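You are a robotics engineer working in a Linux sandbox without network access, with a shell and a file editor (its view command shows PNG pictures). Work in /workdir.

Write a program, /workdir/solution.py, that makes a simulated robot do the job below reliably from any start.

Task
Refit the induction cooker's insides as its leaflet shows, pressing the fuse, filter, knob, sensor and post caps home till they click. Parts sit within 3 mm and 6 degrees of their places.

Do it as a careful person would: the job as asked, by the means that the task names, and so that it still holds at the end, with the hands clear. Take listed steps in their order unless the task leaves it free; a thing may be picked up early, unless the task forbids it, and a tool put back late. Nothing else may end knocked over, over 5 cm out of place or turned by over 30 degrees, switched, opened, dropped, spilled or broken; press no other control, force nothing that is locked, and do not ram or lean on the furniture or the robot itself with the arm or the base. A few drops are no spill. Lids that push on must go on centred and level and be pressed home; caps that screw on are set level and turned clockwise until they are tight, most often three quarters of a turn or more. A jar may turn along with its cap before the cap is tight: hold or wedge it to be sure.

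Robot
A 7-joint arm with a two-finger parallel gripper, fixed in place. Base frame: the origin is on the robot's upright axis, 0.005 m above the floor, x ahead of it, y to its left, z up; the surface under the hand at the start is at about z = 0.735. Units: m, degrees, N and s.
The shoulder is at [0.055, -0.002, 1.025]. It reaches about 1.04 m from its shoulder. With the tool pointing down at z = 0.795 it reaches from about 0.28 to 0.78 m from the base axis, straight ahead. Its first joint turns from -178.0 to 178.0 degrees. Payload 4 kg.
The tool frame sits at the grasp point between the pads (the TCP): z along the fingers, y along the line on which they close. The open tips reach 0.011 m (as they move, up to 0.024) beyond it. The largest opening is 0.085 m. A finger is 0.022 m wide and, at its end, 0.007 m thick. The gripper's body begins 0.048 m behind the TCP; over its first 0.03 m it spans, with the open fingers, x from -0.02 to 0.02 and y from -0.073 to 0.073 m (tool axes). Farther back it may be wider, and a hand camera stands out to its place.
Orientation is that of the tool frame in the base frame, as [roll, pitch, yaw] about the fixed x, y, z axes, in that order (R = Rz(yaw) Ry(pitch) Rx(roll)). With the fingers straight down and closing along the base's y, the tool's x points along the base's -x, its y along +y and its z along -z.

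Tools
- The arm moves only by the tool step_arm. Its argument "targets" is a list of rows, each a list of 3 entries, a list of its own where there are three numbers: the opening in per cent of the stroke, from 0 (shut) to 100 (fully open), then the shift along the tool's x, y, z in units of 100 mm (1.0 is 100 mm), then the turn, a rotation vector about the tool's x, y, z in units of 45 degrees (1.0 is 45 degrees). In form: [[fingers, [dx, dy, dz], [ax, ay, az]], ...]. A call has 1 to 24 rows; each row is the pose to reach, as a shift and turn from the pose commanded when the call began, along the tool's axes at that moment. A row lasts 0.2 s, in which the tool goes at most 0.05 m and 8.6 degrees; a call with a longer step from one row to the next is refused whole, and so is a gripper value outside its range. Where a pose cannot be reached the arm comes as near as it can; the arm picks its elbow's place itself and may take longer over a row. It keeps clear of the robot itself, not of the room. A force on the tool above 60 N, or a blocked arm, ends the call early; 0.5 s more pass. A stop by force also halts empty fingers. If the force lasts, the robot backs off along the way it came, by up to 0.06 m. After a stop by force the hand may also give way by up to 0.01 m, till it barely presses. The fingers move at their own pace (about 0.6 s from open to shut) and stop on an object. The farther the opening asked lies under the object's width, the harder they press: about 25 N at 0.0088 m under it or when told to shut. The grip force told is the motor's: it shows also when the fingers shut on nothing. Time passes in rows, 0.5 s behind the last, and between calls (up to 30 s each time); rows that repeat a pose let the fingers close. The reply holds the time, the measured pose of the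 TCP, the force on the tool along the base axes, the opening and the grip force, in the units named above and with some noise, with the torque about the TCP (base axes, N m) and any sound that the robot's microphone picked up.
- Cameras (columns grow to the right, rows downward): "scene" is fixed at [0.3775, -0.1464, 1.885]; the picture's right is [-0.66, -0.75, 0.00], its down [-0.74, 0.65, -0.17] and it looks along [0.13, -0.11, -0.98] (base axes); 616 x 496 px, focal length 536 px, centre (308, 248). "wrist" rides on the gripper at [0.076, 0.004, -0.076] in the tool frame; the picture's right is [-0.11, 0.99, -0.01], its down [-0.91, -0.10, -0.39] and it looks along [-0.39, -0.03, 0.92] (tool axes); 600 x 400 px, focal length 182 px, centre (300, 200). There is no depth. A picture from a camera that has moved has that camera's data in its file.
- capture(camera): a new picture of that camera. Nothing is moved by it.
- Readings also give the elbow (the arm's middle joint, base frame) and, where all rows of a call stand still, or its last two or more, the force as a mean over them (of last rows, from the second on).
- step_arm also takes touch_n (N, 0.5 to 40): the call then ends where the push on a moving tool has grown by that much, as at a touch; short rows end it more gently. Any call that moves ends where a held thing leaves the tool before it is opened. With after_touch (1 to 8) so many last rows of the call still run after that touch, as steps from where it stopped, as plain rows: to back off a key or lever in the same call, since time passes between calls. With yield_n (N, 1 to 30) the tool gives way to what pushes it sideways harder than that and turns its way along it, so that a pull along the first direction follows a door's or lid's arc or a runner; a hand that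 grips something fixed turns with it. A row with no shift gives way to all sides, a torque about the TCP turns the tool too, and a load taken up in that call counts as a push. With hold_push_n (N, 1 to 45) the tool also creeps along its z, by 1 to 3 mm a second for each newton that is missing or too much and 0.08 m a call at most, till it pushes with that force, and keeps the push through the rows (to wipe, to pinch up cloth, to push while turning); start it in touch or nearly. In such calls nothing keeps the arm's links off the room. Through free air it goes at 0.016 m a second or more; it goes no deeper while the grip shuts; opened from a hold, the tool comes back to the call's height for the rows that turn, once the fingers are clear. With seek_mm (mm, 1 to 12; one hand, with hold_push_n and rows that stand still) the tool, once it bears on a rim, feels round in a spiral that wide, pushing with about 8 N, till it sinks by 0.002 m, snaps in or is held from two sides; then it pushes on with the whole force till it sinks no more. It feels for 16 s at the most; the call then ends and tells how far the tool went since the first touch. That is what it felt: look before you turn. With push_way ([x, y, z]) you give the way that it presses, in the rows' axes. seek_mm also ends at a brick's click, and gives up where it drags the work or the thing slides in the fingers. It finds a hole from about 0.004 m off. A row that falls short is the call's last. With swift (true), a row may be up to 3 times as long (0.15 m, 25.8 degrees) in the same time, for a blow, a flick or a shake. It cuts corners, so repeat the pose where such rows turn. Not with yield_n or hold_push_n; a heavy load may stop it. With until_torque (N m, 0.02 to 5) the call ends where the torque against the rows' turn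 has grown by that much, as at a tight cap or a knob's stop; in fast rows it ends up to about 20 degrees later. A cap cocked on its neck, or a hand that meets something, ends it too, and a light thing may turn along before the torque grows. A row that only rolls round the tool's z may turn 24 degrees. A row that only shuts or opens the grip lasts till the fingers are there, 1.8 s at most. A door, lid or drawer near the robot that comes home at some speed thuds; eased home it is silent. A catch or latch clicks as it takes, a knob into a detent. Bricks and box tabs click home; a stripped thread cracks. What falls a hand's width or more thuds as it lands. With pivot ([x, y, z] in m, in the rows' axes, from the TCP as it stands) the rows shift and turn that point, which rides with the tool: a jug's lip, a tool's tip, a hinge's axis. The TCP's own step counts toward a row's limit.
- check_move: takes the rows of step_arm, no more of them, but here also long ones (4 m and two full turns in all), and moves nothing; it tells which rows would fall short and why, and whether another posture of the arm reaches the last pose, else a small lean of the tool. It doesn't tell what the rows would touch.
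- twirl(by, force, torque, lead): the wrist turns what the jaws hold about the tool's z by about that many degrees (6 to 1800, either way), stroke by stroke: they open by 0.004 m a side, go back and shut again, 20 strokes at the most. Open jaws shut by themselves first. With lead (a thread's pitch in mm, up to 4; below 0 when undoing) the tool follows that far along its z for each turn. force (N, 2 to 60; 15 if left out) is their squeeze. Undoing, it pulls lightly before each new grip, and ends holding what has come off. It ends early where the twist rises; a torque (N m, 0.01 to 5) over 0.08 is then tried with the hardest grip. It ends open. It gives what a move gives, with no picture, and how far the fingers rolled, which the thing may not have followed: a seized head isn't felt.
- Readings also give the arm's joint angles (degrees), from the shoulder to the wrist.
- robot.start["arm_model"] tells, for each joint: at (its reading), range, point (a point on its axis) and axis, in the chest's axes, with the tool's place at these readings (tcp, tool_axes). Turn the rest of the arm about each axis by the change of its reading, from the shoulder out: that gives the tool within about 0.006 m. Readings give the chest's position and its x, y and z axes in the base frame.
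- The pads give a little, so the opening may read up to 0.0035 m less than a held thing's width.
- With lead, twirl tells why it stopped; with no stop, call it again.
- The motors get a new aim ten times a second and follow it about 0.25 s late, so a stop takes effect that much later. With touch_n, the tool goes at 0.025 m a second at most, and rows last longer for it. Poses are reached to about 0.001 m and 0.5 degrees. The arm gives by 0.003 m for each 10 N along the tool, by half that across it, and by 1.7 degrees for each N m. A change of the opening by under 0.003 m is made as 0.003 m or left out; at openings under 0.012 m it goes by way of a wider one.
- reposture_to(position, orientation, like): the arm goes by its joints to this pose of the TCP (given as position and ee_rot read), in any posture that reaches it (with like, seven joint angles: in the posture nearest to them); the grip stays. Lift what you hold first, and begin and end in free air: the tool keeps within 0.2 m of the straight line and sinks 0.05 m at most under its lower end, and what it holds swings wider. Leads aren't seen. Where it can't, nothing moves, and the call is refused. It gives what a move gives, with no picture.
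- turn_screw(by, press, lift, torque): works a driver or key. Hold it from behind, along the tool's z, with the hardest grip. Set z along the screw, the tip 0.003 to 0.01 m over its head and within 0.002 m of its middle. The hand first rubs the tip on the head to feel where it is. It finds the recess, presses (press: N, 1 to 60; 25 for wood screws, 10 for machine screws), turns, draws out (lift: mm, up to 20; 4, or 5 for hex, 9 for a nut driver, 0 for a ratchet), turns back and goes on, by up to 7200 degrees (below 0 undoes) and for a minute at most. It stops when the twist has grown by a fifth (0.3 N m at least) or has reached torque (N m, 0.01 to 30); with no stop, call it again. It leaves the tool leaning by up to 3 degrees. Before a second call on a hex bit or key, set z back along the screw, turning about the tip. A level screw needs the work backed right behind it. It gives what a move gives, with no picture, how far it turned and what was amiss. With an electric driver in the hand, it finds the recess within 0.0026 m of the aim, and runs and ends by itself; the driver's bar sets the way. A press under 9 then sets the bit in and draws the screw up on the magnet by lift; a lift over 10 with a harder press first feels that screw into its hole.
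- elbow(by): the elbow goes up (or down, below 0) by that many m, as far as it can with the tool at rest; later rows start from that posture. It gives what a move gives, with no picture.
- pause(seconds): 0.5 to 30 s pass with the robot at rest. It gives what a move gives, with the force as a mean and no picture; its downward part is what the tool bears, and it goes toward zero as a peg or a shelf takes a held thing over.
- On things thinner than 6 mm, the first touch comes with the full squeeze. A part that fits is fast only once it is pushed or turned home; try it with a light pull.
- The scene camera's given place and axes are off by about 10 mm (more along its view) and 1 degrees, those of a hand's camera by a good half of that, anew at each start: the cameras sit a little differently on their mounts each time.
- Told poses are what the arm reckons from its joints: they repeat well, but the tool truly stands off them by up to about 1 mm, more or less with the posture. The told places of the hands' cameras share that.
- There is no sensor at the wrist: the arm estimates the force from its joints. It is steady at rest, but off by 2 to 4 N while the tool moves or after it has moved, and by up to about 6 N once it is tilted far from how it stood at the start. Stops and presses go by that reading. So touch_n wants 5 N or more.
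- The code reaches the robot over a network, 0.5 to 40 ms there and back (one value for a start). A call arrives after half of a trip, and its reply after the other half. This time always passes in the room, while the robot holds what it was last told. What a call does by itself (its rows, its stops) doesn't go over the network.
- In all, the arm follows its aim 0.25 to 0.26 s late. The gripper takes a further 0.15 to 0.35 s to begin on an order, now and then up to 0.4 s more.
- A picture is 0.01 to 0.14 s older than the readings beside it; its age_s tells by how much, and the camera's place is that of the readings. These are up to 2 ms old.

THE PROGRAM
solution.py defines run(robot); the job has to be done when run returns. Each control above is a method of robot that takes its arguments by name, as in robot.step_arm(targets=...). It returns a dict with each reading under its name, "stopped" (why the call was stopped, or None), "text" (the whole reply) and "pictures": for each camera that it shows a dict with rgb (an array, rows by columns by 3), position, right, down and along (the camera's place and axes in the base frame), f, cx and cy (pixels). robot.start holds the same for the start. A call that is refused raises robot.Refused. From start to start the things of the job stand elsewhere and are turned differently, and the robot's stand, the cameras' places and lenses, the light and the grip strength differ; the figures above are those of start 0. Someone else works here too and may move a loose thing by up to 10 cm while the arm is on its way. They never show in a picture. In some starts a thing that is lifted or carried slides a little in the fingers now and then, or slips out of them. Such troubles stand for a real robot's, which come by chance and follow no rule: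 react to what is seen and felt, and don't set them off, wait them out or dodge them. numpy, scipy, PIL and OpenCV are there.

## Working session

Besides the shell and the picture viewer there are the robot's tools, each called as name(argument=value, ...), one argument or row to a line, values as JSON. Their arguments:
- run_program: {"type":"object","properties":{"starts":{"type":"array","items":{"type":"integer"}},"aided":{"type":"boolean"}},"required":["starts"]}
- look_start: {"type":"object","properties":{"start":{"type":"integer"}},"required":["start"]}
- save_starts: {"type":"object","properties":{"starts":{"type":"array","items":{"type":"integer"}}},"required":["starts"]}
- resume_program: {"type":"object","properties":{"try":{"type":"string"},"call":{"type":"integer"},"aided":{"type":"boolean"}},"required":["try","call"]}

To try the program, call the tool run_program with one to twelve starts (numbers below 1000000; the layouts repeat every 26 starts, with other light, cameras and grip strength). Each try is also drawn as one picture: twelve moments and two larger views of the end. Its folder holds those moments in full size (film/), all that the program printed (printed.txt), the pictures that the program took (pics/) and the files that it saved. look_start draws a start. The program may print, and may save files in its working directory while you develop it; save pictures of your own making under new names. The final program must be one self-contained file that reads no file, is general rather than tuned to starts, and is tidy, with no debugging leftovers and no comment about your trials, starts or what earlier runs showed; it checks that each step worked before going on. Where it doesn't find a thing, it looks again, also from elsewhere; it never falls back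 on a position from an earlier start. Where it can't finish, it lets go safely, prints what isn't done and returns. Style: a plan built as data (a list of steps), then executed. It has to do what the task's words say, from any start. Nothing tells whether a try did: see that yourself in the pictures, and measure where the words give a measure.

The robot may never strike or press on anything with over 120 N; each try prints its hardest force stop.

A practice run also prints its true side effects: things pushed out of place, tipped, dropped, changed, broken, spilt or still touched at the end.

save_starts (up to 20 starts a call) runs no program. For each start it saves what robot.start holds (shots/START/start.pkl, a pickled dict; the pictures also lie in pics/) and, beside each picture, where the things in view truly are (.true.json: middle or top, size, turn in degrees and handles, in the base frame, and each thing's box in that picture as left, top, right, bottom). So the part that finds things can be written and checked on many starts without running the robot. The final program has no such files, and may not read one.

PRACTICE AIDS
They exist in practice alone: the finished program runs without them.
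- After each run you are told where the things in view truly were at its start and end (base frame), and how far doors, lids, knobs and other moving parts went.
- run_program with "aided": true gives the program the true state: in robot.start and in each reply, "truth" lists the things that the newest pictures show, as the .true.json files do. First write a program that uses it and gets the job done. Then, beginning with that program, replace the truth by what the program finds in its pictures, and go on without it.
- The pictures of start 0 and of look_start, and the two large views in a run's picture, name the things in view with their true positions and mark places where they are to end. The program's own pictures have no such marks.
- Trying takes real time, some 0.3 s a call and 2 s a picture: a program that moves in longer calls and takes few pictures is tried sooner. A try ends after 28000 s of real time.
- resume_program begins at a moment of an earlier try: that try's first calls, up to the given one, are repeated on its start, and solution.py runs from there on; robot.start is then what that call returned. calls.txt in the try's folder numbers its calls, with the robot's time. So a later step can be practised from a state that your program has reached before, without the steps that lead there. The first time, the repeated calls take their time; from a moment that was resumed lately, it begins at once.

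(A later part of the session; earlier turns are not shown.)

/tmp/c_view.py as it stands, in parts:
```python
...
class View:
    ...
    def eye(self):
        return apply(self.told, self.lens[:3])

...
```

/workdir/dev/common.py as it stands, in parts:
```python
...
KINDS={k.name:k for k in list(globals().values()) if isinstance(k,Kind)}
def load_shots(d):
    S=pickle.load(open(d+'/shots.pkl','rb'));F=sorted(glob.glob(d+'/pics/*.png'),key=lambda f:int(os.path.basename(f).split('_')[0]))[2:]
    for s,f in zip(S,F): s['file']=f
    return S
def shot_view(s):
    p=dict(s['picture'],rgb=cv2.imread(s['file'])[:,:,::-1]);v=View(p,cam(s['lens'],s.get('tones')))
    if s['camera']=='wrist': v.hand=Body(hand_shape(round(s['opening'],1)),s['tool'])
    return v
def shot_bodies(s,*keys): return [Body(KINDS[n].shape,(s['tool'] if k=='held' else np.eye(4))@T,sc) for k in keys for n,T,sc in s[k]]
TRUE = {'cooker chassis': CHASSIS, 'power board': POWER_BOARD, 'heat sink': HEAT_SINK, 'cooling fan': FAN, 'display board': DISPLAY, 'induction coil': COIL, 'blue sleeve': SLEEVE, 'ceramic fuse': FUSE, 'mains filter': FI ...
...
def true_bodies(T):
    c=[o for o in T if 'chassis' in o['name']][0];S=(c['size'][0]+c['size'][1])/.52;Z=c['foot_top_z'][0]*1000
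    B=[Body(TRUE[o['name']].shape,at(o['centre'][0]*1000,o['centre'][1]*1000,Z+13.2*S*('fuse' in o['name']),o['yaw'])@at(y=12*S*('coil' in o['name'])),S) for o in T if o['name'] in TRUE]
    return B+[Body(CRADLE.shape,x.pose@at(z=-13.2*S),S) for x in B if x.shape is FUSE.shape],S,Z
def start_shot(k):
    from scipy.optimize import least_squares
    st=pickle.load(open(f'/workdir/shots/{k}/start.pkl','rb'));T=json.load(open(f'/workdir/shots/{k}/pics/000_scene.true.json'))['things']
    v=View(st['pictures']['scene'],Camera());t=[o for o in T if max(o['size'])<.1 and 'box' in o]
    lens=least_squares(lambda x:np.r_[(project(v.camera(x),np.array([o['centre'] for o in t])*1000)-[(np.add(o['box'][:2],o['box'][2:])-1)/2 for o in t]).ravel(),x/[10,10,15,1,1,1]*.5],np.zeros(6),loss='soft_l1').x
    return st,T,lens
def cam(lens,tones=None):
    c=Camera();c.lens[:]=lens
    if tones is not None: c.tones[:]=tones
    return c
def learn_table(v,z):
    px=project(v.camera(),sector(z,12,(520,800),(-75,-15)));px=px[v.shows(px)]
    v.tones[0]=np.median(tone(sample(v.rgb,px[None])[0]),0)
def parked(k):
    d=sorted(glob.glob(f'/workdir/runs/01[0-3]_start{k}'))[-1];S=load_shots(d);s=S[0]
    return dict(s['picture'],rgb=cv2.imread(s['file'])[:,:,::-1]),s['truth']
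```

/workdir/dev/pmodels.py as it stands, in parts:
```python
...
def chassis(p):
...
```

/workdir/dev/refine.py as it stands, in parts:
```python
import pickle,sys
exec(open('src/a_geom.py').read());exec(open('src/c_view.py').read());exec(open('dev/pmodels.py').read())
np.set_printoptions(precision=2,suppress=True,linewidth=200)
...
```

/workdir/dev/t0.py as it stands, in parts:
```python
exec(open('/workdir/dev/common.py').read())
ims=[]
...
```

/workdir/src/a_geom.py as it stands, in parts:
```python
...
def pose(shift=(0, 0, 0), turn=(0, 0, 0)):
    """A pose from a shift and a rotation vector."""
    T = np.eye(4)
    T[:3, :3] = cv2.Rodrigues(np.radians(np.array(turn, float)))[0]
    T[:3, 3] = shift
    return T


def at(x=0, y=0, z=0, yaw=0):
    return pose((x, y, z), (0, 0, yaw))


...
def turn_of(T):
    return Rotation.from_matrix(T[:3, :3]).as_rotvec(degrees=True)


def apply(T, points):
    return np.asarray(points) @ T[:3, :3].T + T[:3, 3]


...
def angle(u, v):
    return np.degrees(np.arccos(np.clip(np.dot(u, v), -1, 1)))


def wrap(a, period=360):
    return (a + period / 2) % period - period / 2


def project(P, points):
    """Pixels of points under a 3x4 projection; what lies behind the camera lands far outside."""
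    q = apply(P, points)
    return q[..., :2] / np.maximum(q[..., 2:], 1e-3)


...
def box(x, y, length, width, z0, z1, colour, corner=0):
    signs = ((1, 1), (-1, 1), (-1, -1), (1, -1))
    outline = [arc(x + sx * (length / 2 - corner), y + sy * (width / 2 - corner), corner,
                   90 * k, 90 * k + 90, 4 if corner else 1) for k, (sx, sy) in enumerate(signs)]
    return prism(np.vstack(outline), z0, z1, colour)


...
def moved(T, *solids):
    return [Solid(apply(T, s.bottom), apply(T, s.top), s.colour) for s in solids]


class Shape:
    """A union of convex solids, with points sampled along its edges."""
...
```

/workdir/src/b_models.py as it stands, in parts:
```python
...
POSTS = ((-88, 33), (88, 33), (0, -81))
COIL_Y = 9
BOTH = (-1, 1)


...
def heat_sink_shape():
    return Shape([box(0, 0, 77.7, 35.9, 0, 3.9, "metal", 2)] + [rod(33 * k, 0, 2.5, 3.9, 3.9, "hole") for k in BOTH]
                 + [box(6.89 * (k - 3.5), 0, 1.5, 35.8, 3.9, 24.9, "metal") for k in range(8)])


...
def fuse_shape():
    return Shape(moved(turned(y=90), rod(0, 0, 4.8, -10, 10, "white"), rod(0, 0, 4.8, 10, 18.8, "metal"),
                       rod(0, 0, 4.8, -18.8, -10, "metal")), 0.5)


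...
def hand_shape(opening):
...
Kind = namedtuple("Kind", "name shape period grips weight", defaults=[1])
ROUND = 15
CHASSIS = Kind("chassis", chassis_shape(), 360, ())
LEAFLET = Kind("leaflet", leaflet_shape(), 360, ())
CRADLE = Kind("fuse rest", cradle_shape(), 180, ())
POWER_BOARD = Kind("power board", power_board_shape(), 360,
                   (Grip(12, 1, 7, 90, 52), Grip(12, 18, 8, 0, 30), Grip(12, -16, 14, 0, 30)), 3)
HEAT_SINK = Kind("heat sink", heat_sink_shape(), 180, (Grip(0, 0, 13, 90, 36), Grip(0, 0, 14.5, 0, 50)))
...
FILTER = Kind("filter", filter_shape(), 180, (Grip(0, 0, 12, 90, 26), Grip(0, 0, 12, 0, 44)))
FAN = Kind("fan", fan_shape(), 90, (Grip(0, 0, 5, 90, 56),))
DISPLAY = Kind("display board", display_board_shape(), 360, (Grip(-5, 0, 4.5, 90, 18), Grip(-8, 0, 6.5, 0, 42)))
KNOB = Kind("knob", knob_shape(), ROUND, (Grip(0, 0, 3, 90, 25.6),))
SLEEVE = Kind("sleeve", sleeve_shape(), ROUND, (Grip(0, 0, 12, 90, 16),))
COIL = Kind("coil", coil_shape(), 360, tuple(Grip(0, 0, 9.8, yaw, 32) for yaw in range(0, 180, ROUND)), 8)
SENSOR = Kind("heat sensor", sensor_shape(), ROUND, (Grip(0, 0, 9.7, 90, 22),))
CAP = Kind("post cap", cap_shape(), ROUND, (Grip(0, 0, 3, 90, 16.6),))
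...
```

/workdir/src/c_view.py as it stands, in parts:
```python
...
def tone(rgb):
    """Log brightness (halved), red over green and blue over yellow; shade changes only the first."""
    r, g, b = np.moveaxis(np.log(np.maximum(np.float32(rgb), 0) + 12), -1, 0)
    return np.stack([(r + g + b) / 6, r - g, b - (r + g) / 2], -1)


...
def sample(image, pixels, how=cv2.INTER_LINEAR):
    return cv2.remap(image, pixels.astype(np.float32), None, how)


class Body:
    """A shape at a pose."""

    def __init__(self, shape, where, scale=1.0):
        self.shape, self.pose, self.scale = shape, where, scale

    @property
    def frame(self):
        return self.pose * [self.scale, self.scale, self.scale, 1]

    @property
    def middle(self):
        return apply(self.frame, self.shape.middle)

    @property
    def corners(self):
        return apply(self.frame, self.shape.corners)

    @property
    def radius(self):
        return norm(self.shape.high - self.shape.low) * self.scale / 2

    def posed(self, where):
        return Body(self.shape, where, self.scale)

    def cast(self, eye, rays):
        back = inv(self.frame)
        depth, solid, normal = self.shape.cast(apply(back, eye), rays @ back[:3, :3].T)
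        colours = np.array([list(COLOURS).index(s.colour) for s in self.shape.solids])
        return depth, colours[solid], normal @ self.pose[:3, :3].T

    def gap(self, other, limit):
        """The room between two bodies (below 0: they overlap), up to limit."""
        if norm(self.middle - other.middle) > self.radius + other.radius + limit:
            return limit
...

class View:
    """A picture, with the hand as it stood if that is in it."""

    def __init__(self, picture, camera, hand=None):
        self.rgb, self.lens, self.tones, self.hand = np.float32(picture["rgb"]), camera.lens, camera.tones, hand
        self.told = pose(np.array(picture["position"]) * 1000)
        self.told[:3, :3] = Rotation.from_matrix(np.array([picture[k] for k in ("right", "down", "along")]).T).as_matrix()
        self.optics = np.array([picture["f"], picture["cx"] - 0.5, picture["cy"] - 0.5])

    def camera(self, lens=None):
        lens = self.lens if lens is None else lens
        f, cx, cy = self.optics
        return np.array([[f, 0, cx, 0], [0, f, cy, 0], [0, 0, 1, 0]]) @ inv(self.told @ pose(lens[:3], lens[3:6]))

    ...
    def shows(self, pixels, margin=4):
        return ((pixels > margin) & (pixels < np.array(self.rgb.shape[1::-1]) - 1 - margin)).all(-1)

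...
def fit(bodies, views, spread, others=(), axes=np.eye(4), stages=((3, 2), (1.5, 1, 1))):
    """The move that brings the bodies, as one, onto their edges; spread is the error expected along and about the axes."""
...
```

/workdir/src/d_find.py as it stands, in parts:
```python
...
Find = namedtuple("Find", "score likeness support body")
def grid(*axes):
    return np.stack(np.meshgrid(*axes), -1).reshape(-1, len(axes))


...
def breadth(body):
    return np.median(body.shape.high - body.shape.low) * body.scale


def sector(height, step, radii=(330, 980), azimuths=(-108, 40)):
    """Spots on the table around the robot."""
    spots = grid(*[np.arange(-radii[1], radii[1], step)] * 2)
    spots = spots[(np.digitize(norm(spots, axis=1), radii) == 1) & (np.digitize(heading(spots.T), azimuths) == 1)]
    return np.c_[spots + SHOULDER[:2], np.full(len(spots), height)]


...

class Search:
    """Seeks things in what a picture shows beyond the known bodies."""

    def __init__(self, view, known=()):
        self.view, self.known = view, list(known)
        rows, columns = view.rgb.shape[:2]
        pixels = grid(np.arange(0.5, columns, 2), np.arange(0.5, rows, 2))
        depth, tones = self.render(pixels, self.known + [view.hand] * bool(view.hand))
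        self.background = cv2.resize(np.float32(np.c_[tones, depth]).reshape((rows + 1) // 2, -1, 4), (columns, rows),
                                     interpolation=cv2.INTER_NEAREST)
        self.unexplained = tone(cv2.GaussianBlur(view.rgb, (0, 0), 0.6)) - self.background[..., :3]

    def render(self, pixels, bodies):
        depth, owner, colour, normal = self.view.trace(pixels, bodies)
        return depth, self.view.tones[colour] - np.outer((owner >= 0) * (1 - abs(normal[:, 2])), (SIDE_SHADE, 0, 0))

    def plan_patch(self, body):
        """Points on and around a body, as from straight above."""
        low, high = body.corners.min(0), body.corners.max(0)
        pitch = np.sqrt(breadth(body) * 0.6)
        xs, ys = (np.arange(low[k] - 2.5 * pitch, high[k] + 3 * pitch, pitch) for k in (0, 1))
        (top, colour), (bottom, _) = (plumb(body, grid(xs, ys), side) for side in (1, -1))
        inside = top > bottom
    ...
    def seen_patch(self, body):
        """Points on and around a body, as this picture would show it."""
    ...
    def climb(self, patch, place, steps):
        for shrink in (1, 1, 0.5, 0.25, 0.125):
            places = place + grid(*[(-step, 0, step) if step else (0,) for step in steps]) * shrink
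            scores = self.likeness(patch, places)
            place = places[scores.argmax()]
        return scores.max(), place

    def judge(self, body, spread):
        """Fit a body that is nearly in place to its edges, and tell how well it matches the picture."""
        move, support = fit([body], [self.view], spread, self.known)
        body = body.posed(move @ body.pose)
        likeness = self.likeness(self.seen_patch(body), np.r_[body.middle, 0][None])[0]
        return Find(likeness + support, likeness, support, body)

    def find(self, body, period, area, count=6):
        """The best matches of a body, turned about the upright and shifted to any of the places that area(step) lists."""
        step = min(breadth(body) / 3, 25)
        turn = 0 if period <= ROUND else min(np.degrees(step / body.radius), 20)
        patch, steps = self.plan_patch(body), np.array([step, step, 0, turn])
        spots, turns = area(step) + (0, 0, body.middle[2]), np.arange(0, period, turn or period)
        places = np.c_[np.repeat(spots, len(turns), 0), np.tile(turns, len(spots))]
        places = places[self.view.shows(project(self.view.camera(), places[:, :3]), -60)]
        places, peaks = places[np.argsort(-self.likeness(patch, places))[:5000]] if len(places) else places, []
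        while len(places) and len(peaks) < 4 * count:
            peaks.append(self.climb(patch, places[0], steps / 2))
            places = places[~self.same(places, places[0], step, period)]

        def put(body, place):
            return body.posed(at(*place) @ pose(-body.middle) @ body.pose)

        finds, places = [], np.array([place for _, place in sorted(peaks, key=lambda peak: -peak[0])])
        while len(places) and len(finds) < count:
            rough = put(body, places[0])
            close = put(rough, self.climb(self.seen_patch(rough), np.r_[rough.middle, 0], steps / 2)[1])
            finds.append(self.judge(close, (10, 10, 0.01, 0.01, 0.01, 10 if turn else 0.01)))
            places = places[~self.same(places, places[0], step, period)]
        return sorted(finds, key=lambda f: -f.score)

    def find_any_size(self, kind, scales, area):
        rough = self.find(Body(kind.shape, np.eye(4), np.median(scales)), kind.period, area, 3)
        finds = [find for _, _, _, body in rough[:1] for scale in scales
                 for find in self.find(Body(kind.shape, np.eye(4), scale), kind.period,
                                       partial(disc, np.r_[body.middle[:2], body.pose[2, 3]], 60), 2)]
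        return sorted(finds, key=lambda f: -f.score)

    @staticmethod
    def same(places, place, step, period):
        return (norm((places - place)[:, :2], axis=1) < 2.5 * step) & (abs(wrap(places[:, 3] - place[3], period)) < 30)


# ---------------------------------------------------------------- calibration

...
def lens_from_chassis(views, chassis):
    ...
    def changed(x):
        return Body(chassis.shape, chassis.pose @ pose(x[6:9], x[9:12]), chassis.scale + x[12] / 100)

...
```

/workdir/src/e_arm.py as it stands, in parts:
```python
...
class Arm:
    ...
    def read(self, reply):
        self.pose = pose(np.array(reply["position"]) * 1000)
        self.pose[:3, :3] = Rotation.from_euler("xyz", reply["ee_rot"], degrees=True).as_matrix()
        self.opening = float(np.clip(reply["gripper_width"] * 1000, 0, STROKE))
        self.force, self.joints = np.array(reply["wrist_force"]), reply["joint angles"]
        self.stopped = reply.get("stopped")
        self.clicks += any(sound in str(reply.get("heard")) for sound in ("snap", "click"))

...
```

View /workdir/v/a.png

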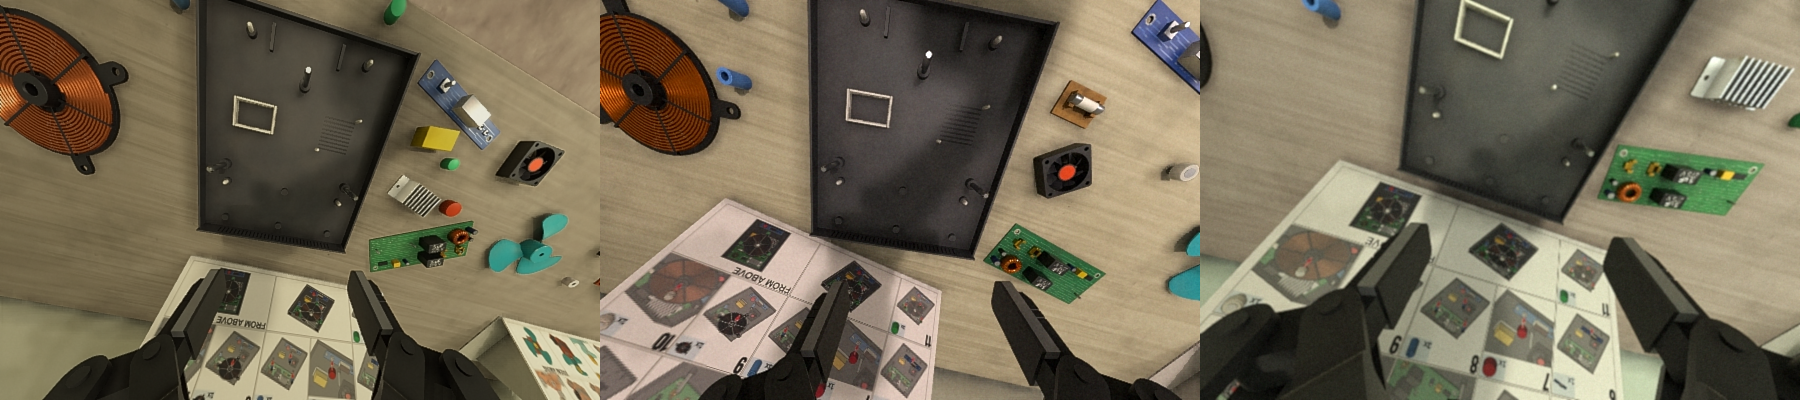

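```bash
cd /workdir && export OMP_NUM_THREADS=1 && python3 - <<'E'
s=open('src/d_find.py').read()
a=s.index('    def __init__(self, view, known=()):');b=s.index('    def render(')
s=s[:a]+'''    def __init__(self, view, known=()):
        self.view, self.known = view, []
        self.seen = tone(cv2.GaussianBlur(view.rgb, (0, 0), 0.6))
        self.background = np.tile(np.float32([*view.tones[0], 1e5]), (*view.rgb.shape[:2], 1))
        self.add(*known, *[view.hand] * bool(view.hand))

    def add(self, *bodies):
        rows, columns = self.view.rgb.shape[:2]
        for body in bodies:
            corners = np.clip(project(self.view.camera(), body.corners), 0, (columns - 1, rows - 1)).astype(int)
            pixels = grid(*[np.arange(low, high, 2) for low, high in zip(corners.min(0), corners.max(0))])
            depth, tones = self.render(pixels + 0.5, [body])
            front = depth < self.background[pixels[:, 1], pixels[:, 0], 3]
            for du, dv in grid((0, 1), (0, 1)):
                self.background[pixels[front, 1] + dv, pixels[front, 0] + du] = np.c_[tones, depth][front]
        self.known += [body for body in bodies if body is not self.view.hand]
        self.unexplained = self.seen - self.background[..., :3]

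'''+s[b:]
open('src/d_find.py','w').write(s)
s=open('src/b_models.py').read()
s=s.replace('''POWER_BOARD = Kind(''','''LOADED_CRADLE = Kind("fuse on its rest", Shape(CRADLE.shape.solids + moved(at(z=13.2), *fuse_shape().solids)), 180, ())
POWER_BOARD = Kind(''')
open('src/b_models.py','w').write(s)
E
cat > dev/t3.py <<'E'
exec(open('/workdir/dev/common.py').read())
ORDER=[(COIL,1),(POWER_BOARD,1),(DISPLAY,1),(FAN,1),(HEAT_SINK,1),(FILTER,1),(LOADED_CRADLE,1),(KNOB,1),(SLEEVE,3),(CAP,3),(SENSOR,1)]
R=[]
for k in map(int,sys.argv[2:]):
    st,T,lens=start_shot(k%100);p=st['pictures']['scene'] if k<100 else parked(k-100)[0]
    v=View(p,cam(lens));B,S,Z=true_bodies(T);learn_table(v,Z);t=time.time()
    s=Search(v,[B[0]]);L=s.find_any_size(LEAFLET,np.arange(.92,1.2,.04),lambda step:sector(Z,step,(600,1150),(-80,-10)))[0];s.add(L.body)
    m=s.background[...,3]<1e4;w=m&(s.background[...,0]>2.4);c=m&~w
    cw,cc=np.median(s.unexplained[w],0),np.median(s.unexplained[c],0)
    v.tones[1:]+=(cw+cc)/2*[.5,1,1];s=Search(v,s.known)
    line='%d S%.2f L%.2f %.2f'%(k,S,L.body.scale,L.score)
    for kind,n in ORDER:
        tb=[b for b in B if b.shape is (CRADLE if kind is LOADED_CRADLE else kind).shape]
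        F=s.find(Body(kind.shape,np.eye(4),S),kind.period,partial(sector,Z),n+4)
        ok=[any(norm((f.body.pose-b.pose)[:2,3])<8 and (kind.period==ROUND or abs(wrap(turn_of(inv(b.pose)@f.body.pose)[2],kind.period))<12) for b in tb) for f in F]
        for f,o in zip(F,ok): R.append((k,kind.name,o,f.likeness,f.support,min(norm((f.body.pose-b.pose)[:2,3]) for b in tb)))
        if not all(ok[:n]): line+=' | %s %s'%(kind.name,' '.join('%s%.2f/%.2f@%.0f'%('*'*o,*r[3:]) for i,(r,o) in enumerate(zip(R[-len(F):],ok)) if o or i<n))
        s.add(*[f.body for f in F[:n]])
    print(line,'%.0fs'%(time.time()-t),flush=True)
pickle.dump(R,open(sys.argv[1],'wb'))
E
cat > dev/t3s.py <<'E'
import pickle,numpy as np
np.set_printoptions(precision=2,suppress=True,linewidth=200)
R=pickle.load(open('/tmp/a.pkl','rb'))+pickle.load(open('/tmp/b.pkl','rb'))
for n in dict.fromkeys(r[1] for r in R):
    g=np.array([r[3:5] for r in R if r[1]==n and r[2]]);b=np.array([r[3:5] for r in R if r[1]==n and r[5]>30]+[(0,0)])
    print('%-16s'%n,len(g),'good like',np.percentile(g[:,0],[0,10,50]),'sup',np.percentile(g[:,1],[0,10,50]),'bad like',np.percentile(b[:,0],[50,90,100]),'sup',np.percentile(b[:,1],[50,90,100]))
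E
python3 dev/t3.py /tmp/a.pkl 100 101 102 103 104 106 112 113 5 7 8 9 10 11 14 15 > /tmp/a.txt & python3 dev/t3.py /tmp/b.pkl $(seq 16 31) > /tmp/b.txt; wait; cat /tmp/a.txt /tmp/b.txt; python3 dev/t3s.py
```

```text
100 S1.07 L1.08 1.08 10s
101 S1.08 L1.04 1.02 9s
102 S0.96 L1.04 1.09 10s
103 S0.96 L1.08 0.94 | heat sink 0.53/0.33@109 10s
104 S1.05 L0.96 1.15 | heat sink 0.49/0.21@220 | heat sensor 0.66/0.39@550 10s
106 S1.04 L1.08 1.02 | coil 0.73/0.36@1 9s
112 S1.07 L0.96 1.17 9s
113 S0.95 L1.04 1.03 | heat sink 0.41/0.08@726 9s
5 S1.02 L1.04 0.54 9s
7 S0.99 L1.08 1.15 9s
8 S1.08 L0.96 0.90 8s
9 S1.06 L1.04 1.02 | coil 0.29/0.08@97 | heat sink 0.84/0.09@910 | fuse on its rest 0.68/0.26@761 | sleeve *0.65/0.83@1 *0.68/0.78@0 0.57/0.29@121 | heat sensor 0.74/0.49@1137 9s
10 S1.00 L1.04 1.07 8s
11 S0.95 L1.04 0.99 | heat sink 0.47/0.44@60 | fuse on its rest 0.52/0.27@96 9s
14 S0.97 L1.00 0.94 | heat sink 0.79/0.42@201 | knob 0.58/0.46@670 | sleeve *0.69/0.74@1 *0.66/0.75@1 0.45/0.47@77 9s
15 S1.05 L1.04 1.05 | heat sink 0.45/0.38@226 | fuse on its rest 0.55/0.39@10 8s
16 S0.98 L1.08 1.00 | power board 0.32/0.25@541 | heat sink 0.70/0.17@680 | fuse on its rest 0.66/0.13@753 10s
17 S0.99 L1.04 0.94 | heat sink 0.51/0.21@146 | sleeve *0.62/0.77@1 *0.59/0.75@1 0.40/0.39@529 | post cap *0.78/0.66@0 0.62/0.23@606 0.53/0.30@611 | heat sensor 0.75/0.62@1094 10s
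18 S1.05 L1.00 1.04 | heat sink 0.47/0.36@136 9s
19 S0.95 L1.04 1.00 | fan 0.42/0.31@282 11s
20 S1.04 L1.08 0.96 9s
21 S1.03 L1.04 1.06 | heat sink 0.42/0.08@923 8s
22 S1.03 L0.96 0.93 | heat sink 0.79/0.18@149 10s
23 S1.08 L1.12 1.11 10s
24 S1.01 L1.04 1.08 9s
25 S0.93 L1.04 1.09 | heat sink 0.41/0.27@294 10s
26 S1.07 L1.08 1.07 | power board 0.34/0.18@87 | heat sink 0.83/0.13@149 9s
27 S1.08 L1.04 0.99 | heat sink 0.43/0.14@593 7s
28 S0.96 L1.04 0.92 | power board 0.32/0.19@85 | heat sink 0.88/0.08@240 | fuse on its rest 0.68/0.11@129 | sleeve *0.58/0.81@1 *0.56/0.75@0 0.65/0.26@127 | heat sensor 0.82/0.24@244 9s
29 S0.96 L1.04 1.11 | coil 0.86/0.37@1 | heat sink 0.37/0.45@284 9s
30 S1.05 L0.96 1.04 | heat sink 0.44/0.20@264 9s
31 S1.02 L1.00 0.53 | fan 0.56/0.33@228 9s
coil             29 good like [0.75 0.82 0.86] sup [0.35 0.41 0.47] bad like [0.28 0.29 0.29] sup [0.08 0.08 0.09]
power board      31 good like [0.75 0.77 0.83] sup [0.41 0.59 0.65] bad like [0.34 0.46 0.51] sup [0.14 0.24 0.4 ]
display board    33 good like [0.43 0.65 0.82] sup [0.28 0.56 0.77] bad like [0.43 0.53 0.66] sup [0.21 0.34 0.5 ]
fan              32 good like [0.71 0.71 0.78] sup [0.64 0.67 0.74] bad like [0.43 0.58 0.78] sup [0.29 0.43 0.55]
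heat sink        14 good like [0.55 0.57 0.73] sup [0.57 0.64 0.71] bad like [0.44 0.76 0.88] sup [0.14 0.35 0.5 ]
filter           87 good like [0.59 0.76 0.85] sup [0.37 0.66 0.74] bad like [0.41 0.5  0.71] sup [0.31 0.41 0.45]
fuse on its rest 28 good like [0.68 0.72 0.81] sup [0.52 0.58 0.67] bad like [0.4  0.63 0.71] sup [0.2  0.38 0.49]
knob             31 good like [0.74 0.8  0.86] sup [0.6  0.66 0.77] bad like [0.52 0.61 0.67] sup [0.34 0.44 0.5 ]
sleeve           99 good like [0.56 0.62 0.67] sup [0.58 0.71 0.77] bad like [0.38 0.48 0.68] sup [0.35 0.48 0.57]
post cap         94 good like [0.4  0.77 0.83] sup [0.49 0.63 0.73] bad like [0.46 0.6  0.86] sup [0.32 0.42 0.52]
heat sensor      28 good like [0.55 0.65 0.82] sup [0.62 0.67 0.72] bad like [0.58 0.75 0.85] sup [0.32 0.52 0.62]
```

```bash
cd /workdir && export OMP_NUM_THREADS=1 && python3 - <<'E'
import re
s=open('src/d_find.py').read()
a=s.index('    def judge(');b=s.index('# ---------------------------------------------------------------- calibration')
s=s[:a]+'''    def judge(self, body, spread):
        """Fit a body that is nearly in place to its edges, and tell how well it matches the picture."""
        move, support = fit([body], [self.view], spread, self.known)
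        body = body.posed(move @ body.pose)
        likeness = self.likeness(self.seen_patch(body), np.r_[body.middle, 0][None])[0]
        return Find(likeness + support, likeness, support, body)

    def by_colour(self, body, area, count):
        """Poses of a body, on any of the spots that area(step) lists, at which the picture has its colours."""
        step, period = min(breadth(body) / 3, 25), body.period
        turn = 0 if period == ROUND else min(np.degrees(step / body.radius), 20)
        patch, steps = self.plan_patch(body), np.array([step, step, 0, turn]) / 2
        spots, turns = area(step) + (0, 0, body.middle[2]), np.arange(0, period, turn or period)
        spots = spots[self.view.shows(project(self.view.camera(), spots), -60)]
        if not len(spots):
            return
        places = np.c_[np.repeat(spots, len(turns), 0), np.tile(turns, len(spots))]
        places = [self.climb(patch, place, steps)
                  for place in peaks(places, self.likeness(patch, places), 2.5 * step, period, 4 * count)]
        best = put(body, places[self.likeness(patch, np.array(places)).argmax()])
        about = [np.r_[apply(at(*best.pose[:3, 3], yaw), body.middle - body.pose[:3, 3]), yaw] for yaw in range(0, period, 3)]
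        places = np.array(places + [self.climb(patch, about[self.likeness(patch, np.array(about)).argmax()], steps / 2)])
        for place in peaks(places, self.likeness(patch, places), 2.5 * step, period, count):
            rough = put(body, place)
            yield put(rough, self.climb(self.seen_patch(rough), np.r_[rough.middle, 0], steps))

    def by_stripes(self, body, area, count):
        """Poses of the heat sink at which the picture has the stripes of its fins."""
        spots, pitch = area(6), FIN_PITCH * body.scale
        low, high = spots.min(0) - 40, spots.max(0) + 40
        xs, ys = (np.arange(low[k], high[k], 2) for k in (0, 1))
        plane = grid(xs, ys, [np.median(spots[:, 2]) + 2 * body.middle[2]]).reshape(len(ys), -1, 3)
        pixels = project(self.view.camera(), plane)
        flat = sample(self.seen[..., 0], pixels)
        bare = (sample(self.background[..., 3], pixels, cv2.INTER_NEAREST) > apply(self.view.camera(), plane)[..., 2])
        flat = np.tanh(12 * (cv2.GaussianBlur(flat, (0, 0), 0.5) - cv2.GaussianBlur(flat, (0, 0), 1.5))) * bare
        column, row = np.round((spots - low)[:, :2] / 2).astype(int).T
        places, scores = [], []
        for turn in range(0, 180, 5):
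            way = at(yaw=turn)[:3, 0]
            wave = np.complex64(flat * np.exp(2j * np.pi * np.float32(plane @ way / pitch)))
            wave = cv2.GaussianBlur(np.dstack([wave.real, wave.imag]), (0, 0), 6)[row, column] @ (1, 1j)
            onto_gap = wrap((np.angle(wave) / (2 * np.pi) + 0.5) * pitch - spots @ way, pitch)
            places.append(np.c_[spots + np.outer(onto_gap, way) + (0, 0, body.middle[2]), np.full(len(spots), turn)])
            scores.append(abs(wave))
        for place in peaks(np.vstack(places), np.hstack(scores), 40, 30, count):
            for shift in np.arange(-1, 1.1, 0.5) * pitch:
                yield body.posed(put(body, place).pose @ at(shift))

    def find(self, body, area, count=5):
        """The best matches of a body that rests as it is posed, turned about the upright and shifted over an area."""
        guesses = list(self.by_colour(body, area, count))
        if body.kind is HEAT_SINK and body.is_upright:
            guesses += self.by_stripes(body, area, count)
        return sorted((self.judge(guess, guess.play) for guess in guesses), key=lambda f: -f.score)

    def find_any_size(self, kind, scales, area):
        finds = []
        for *_, body in self.find(Body(kind, np.eye(4), np.median(scales)), area, 3)[:1]:
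            for scale in scales:
                finds += self.find(Body(kind, np.eye(4), scale), partial(disc, body.foot, 60), 2)
        return sorted(finds, key=lambda f: -f.score)


'''+s[b:]
s=s.replace("        return scores.max(), place\n","        return place\n")
s=s.replace('''class Search:''','''def put(body, place):
    """The body with its middle at a place (x, y, z, turn)."""
    return body.posed(at(*place) @ pose(-body.middle) @ body.pose)


def peaks(places, scores, apart, period, count):
    """The best places that differ from each other."""
    places = places[np.argsort(-scores)[:20000]]
    for _ in range(count):
        if len(places):
            yield places[0]
            off = places - places[0]
            places = places[(norm(off[:, :2], axis=1) > apart) | (abs(wrap(off[:, 3], period)) > 30)]


class Search:''').replace("Body(chassis.shape,","Body(CHASSIS,")
open('src/d_find.py','w').write(s)

s=open('src/c_view.py').read()
s=s.replace('''    """A shape at a pose."""

    def __init__(self, shape, where, scale=1.0):
        self.shape, self.pose, self.scale = shape, where, scale
''','''    """A thing of some kind at a pose."""

    def __init__(self, kind, where, scale=1.0):
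        self.kind, self.shape, self.pose, self.scale = kind, kind.shape, where, scale
''').replace('''    def posed(self, where):
        return Body(self.shape, where, self.scale)
''','''    @property
    def foot(self):
        return np.r_[self.middle[:2], self.corners[:, 2].min()]

    @property
    def is_upright(self):
        return self.pose[2, 2] > 0.9

    @property
    def period(self):
        """The turn about the upright after which it looks the same."""
        return self.kind.period if abs(self.pose[2, 2]) > 0.9 else 360

    @property
    def play(self):
        """The spread of its pose while it rests on a level surface."""
        return 10, 10, 0.03, 0.01, 0.01, 0.01 if self.period == ROUND else 10

    def posed(self, where):
        return Body(self.kind, where, self.scale)
''').replace('''class View:''','''def hand(tool, opening):
    return Body(Kind("hand", hand_shape(round(opening, 1)), 360, ()), tool)


class View:''').replace("def __init__(self, picture, camera, hand=None):","def __init__(self, picture, camera, gripper=None):").replace("camera.tones, hand\n","camera.tones, gripper\n")
open('src/c_view.py','w').write(s)
s=open('src/b_models.py').read()
s=s.replace("COIL_Y = 9\n","COIL_Y = 9\nFIN_PITCH = 6.89\n").replace("box(6.89 *","box(FIN_PITCH *")
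open('src/b_models.py','w').write(s)
s=open('dev/common.py').read()
s=s.replace("Body(hand_shape(round(s['opening'],1)),s['tool'])","hand(s['tool'],s['opening'])").replace("Body(KINDS[n].shape","Body(KINDS[n]").replace("Body(TRUE[o['name']].shape","Body(TRUE[o['name']]").replace("Body(CRADLE.shape","Body(CRADLE")
open('dev/common.py','w').write(s)
s=open('dev/t3.py').read()
s=s.replace("Body(kind.shape,np.eye(4),S),kind.period,","Body(kind,np.eye(4),S),").replace("        s.add(*[f.body for f in F[:n]])","        s.add(*[f.body for f in F[:n] if f.score>1])")
open('dev/t3.py','w').write(s)
E
python3 dev/t3.py /tmp/a.pkl 100 101 102 103 104 106 112 113 5 7 8 9 10 11 14 15 > /tmp/a.txt & python3 dev/t3.py /tmp/b.pkl $(seq 16 31) > /tmp/b.txt; wait; cat /tmp/a.txt /tmp/b.txt | grep -o '^[0-9]* \|| \(heat sink\|coil\) [^|]*' | tr '\n' ' '; echo; python3 dev/t3s.py | grep 'sink\|coil'; tail -1 /tmp/a.txt
```

```text
100  101  102  103  104  106  112  113  5  7  8  9  | coil 0.30/0.08@97  10  11  | heat sink 0.30/0.65@522 *0.21/0.40@7  14  15  16  17  18  19  20  21  22  | heat sink 0.41/0.42@318 *0.35/0.41@2 *0.35/0.40@2 *0.35/0.38@6 11s 23  24  25  26  | heat sink 0.57/0.30@514 *0.21/0.35@6 10s 27  28  | heat sink 0.80/0.09@111  29  30  | heat sink 0.44/0.20@264 *0.07/0.42@6 10s 31  
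coil             31 good like [0.75 0.78 0.86] sup [0.35 0.41 0.47] bad like [0.28 0.29 0.3 ] sup [0.08 0.09 0.09]
heat sink        122 good like [0.07 0.34 0.56] sup [0.35 0.51 0.63] bad like [0.16 0.45 0.82] sup [0.27 0.45 0.66]
15 S1.05 L1.04 1.05 | fuse on its rest 0.54/0.40@10 10s
```

```bash
cd /workdir && export OMP_NUM_THREADS=1 && cat > dev/t4.py <<'E'
exec(open('/workdir/dev/common.py').read())
for d in sys.argv[1:]:
    S=load_shots(d);prev=None;line=''
    for i,s in enumerate(S):
        if s['held'] and not S[i-1]['held']:
            out=[]
            for j in (i-1,i,i+1):
                t=dict(S[j],held=s['held']);v=shot_view(t);p=shot_bodies(t,'held')[0];R=t['tool'][:3,:3]
                o=shot_bodies(s,'cooker','loose','fixtures')
                r=fit([p],[v],(.01,.01,3,.01,3,.01),o,axes=t['tool'])
                out.append((((apply(r.move,p.middle)-p.middle)@R)[2],(turn_of(r.move)@R)[1],r.support,fit(shot_bodies(s,'cooker'),[v],(3,3,.5,.02,.02,1),[p]).support))
            out=np.array(out);print('%-14s'%p.kind.name,d[-2:],'z',out[:,0],'rot',out[:,1].round(1),'sup',out[:,2],out[1,3].round(2))
E
(python3 dev/t4.py runs/010_start2 > /tmp/a.txt & python3 dev/t4.py runs/010_start3 runs/010_start6 > /tmp/b.txt; wait; cat /tmp/a.txt /tmp/b.txt | sort | tr -s ' ')
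```

```text
coil t3 z [-0.11 -0.5 -0.67] rot [ 0. -0.7 -0.6] sup [0.49 0.42 0.43] 0.7
coil t6 z [ 0.03 0.09 -0.28] rot [-0.2 -0.3 -0.4] sup [0.44 0.45 0.42] 0.63
display board t3 z [0.58 0.97 0.94] rot [-0.7 -0.9 -0.8] sup [0.67 0.58 0.59] 0.65
display board t6 z [ 0.01 -0.76 -1.01] rot [-0.6 -0.7 -0.6] sup [0.71 0.61 0.62] 0.71
fan t3 z [ 0.11 0.61 -0.08] rot [-0.5 -1. -0.4] sup [0.64 0.56 0.59] 0.59
fan t6 z [ 0.14 -0.04 -0.16] rot [-0.3 -0.4 -0.1] sup [0.7 0.68 0.68] 0.6
filter t3 z [0.12 0.03 0.65] rot [-0.9 1.3 -0.1] sup [0.57 0.49 0.46] 0.53
filter t6 z [ 0.3 0.33 -0.27] rot [-0.2 -0.3 0.2] sup [0.02 0.02 0.01] 0.46
filter t6 z [0.04 2.22 2.01] rot [0.3 0.7 1.4] sup [0.44 0.52 0.43] 0.53
fuse t3 z [-0.41 0.32 -0.16] rot [-1.1 -0.2 -1. ] sup [0.44 0.39 0.43] 0.75
fuse t6 z [ 0.24 0.69 -0.07] rot [1.8 0.2 1.5] sup [0.58 0.59 0.61] 0.63
heat sensor t3 z [-0.4 0.21 0.01] rot [0.2 1.3 0.2] sup [0.53 0.57 0.59] 0.61
heat sensor t6 z [-0.17 -0.06 -0.06] rot [0.1 0.5 0.4] sup [0.56 0.67 0.66] 0.54
heat sink t2 z [-0.4 -0.61 -0.33] rot [-0.2 -0.2 -0.5] sup [0.45 0.51 0.51] 0.46
heat sink t3 z [-0.17 -0.69 -0.45] rot [-0.2 -0.3 -0.5] sup [0.82 0.83 0.81] 0.57
heat sink t6 z [0.1 0.2 0.15] rot [-0.2 -0.5 -0.5] sup [0.74 0.77 0.81] 0.62
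knob t3 z [ 0.08 -0.09 -0.38] rot [1.7 0.7 0.9] sup [0.53 0.54 0.51] 0.54
knob t6 z [0.17 0.52 0.46] rot [1.2 0.7 0.7] sup [0.6 0.6 0.66] 0.58
post cap t3 z [ 0. -0.06 -0.58] rot [1.4 1.2 0.4] sup [0.45 0.47 0.48] 0.58
post cap t3 z [ 0.28 0.02 -0.15] rot [2.1 0.6 1.9] sup [0.48 0.52 0.5 ] 0.46
post cap t3 z [-0.32 -0.1 0.07] rot [1. 1.7 1.2] sup [0.45 0.52 0.54] 0.56
post cap t6 z [ 0. -0.55 -0.77] rot [ 1.5 0.8 -0.4] sup [0.52 0.51 0.51] 0.57
post cap t6 z [ 0.35 -0.87 -1.17] rot [1.5 0. 0.1] sup [0.61 0.49 0.5 ] 0.48
post cap t6 z [0.12 0.07 0.06] rot [0.9 0.6 0.6] sup [0.48 0.51 0.53] 0.64
power board t2 z [0.55 0.63 0.66] rot [-0.1 -0.8 -0.8] sup [0.36 0.3 0.29] 0.62
power board t3 z [-0.31 0.1 0.15] rot [-0.2 -0.7 -0.7] sup [0.55 0.34 0.32] 0.61
power board t6 z [-0.24 0.02 0.01] rot [0.2 0. 0.2] sup [0.51 0.38 0.36] 0.8
sleeve t3 z [ 0.58 -0.55 -0.15] rot [-0.6 0.6 -1.8] sup [0.42 0.4 0.51] 0.6
sleeve t3 z [-0.03 0.24 0.07] rot [-1.5 -1.3 -1.7] sup [0.51 0.48 0.48] 0.62
sleeve t3 z [-0.31 0.16 -0.43] rot [-0.2 2.3 -1.7] sup [0.37 0.36 0.5 ] 0.64
sleeve t6 z [-0.27 -0.12 -0.35] rot [-0.8 -1.8 -2. ] sup [0.49 0.49 0.54] 0.54
sleeve t6 z [-0.3 0.13 -0.21] rot [-1.4 -1. -1. ] sup [0.51 0.5 0.56] 0.58
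sleeve t6 z [-0.37 0.4 0.38] rot [-2. -1.3 -1.8] sup [0.43 0.49 0.53] 0.69
```

```bash
cd /workdir && grep -A1 "down\|=====" runs/010_start3/log.txt | grep "down\|====" | cut -c1-110 | paste - - | tr -s ' '; grep "width\|refit" runs/010_start3/log.txt | awk '{printf "%s ", ($3=="width" ? "W"$4"/"$5"\n" : $NF)}' | head -20; grep -h '>>' runs/010_start*/log.txt | cut -d']' -f2- | cut -c1-170 | sed 's/[0-9.]\+/N/g' | sort | uniq -c | sort -rn | head -8
```

```text
[21 2] ===== power board	[47 2] down [ 0.81 -0.51 0.21] [-1.2 0.2 2. ] None
[53 2] ===== heat sink	[80 3] down [ 0.2 -0.2 -0.47] [ 0.8 -0.4 5.9] None
[86 3] ===== fuse	[112 5] down [ 0.19 -0.22 2.87] [ 0.9 0. -0.7] None
[125 5] ===== filter	[153 6] down [ 0.45 -0.42 1.59] [0. 1.6 3. ] None
[164 6] ===== fan	[190 7] down [ 0.1 -0.33 -0.05] [ 0.2 -1. 2.2] None
[196 7] ===== display board	[222 7] down [-0.04 0.39 0.15] [-1.3 -1. 1.2] None
[228 8] ===== knob	[254 9] down [-0. -0.08 0.84] [ 0.3 -1.3 1.7] None
[265 9] ===== sleeve	[291 11] down [ 0.49 -0.6 0.17] [-1.5 0.8 8.1] None
[297 12] ===== sleeve	[323 13] down [ 0.18 -0.57 0.56] [-0.9 1.1 7.6] None
[329 13] ===== sleeve	[355 15] down [ 0.27 0.25 -0.26] [ 1.3 -0.2 2. ] None
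[361 16] ===== coil	[387 17] down [ 0.88 -1.12 -0.05] [0.8 0.1 5.3] None
[393 17] ===== heat sensor	[417 21] down [ 0.11 -0.11 0.44] [-0.2 -0.7 -0.3] None
[430 22] ===== post cap	[456 24] down [ 0.65 -0.28 1.7 ] [-0.9 0. 1.8] None
[469 25] ===== post cap	[495 27] down [-0.06 0.14 2.05] [ 0.1 -1.4 0.4] None
[508 28] ===== post cap	[534 30] down [0.04 0.01 1.27] [-1. -0.5 1.7] None
0.577 0.558 0.533 W28.800/28.815
 0.410 0.778 0.800 0.799 W34.400/34.578
 0.809 0.628 0.603 0.552 W9.200/9.221
 0.573 0.562 0.558 0.537 W24.800/24.973
 0.713 0.798 0.781 0.693 W54.000/53.788
 0.674 0.725 0.697 0.703 W40.500/40.341
 0.618 0.759 0.702 0.601 W24.800/24.589
 0.657 0.573 0.505 0.426 W15.300/15.368
 0.569 0.670 0.660 0.565 W15.300/15.368
 0.542 0.692 0.598 0.460 W15.300/15.368
 0.574 0.413 0.460 0.515 W30.000/30.736
 0.468 0.733 0.706 0.589 W20.400/21.131
 0.532 0.712 0.692 0.635 W16.000/15.944
 0.378 0.657 0.655 0.581 W16.400/15.944
 0.257 0.697 0.595 0.537 W16.400/15.944
 0.555      44     >> step_arm {'touch_n': N} stopped in row N:  {}
     11     >> step_arm {'hold_push_n': N} None {'heard': 'snap'}
      2     >> step_arm {} None {'heard': 'pop'}
      2     >> step_arm {'touch_n': N} stopped in row N:  {'heard': 'snap'}
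      1     >> step_arm {} stopped in row N: the held thing left the tool; the commanded pose is now the measured one {}
```

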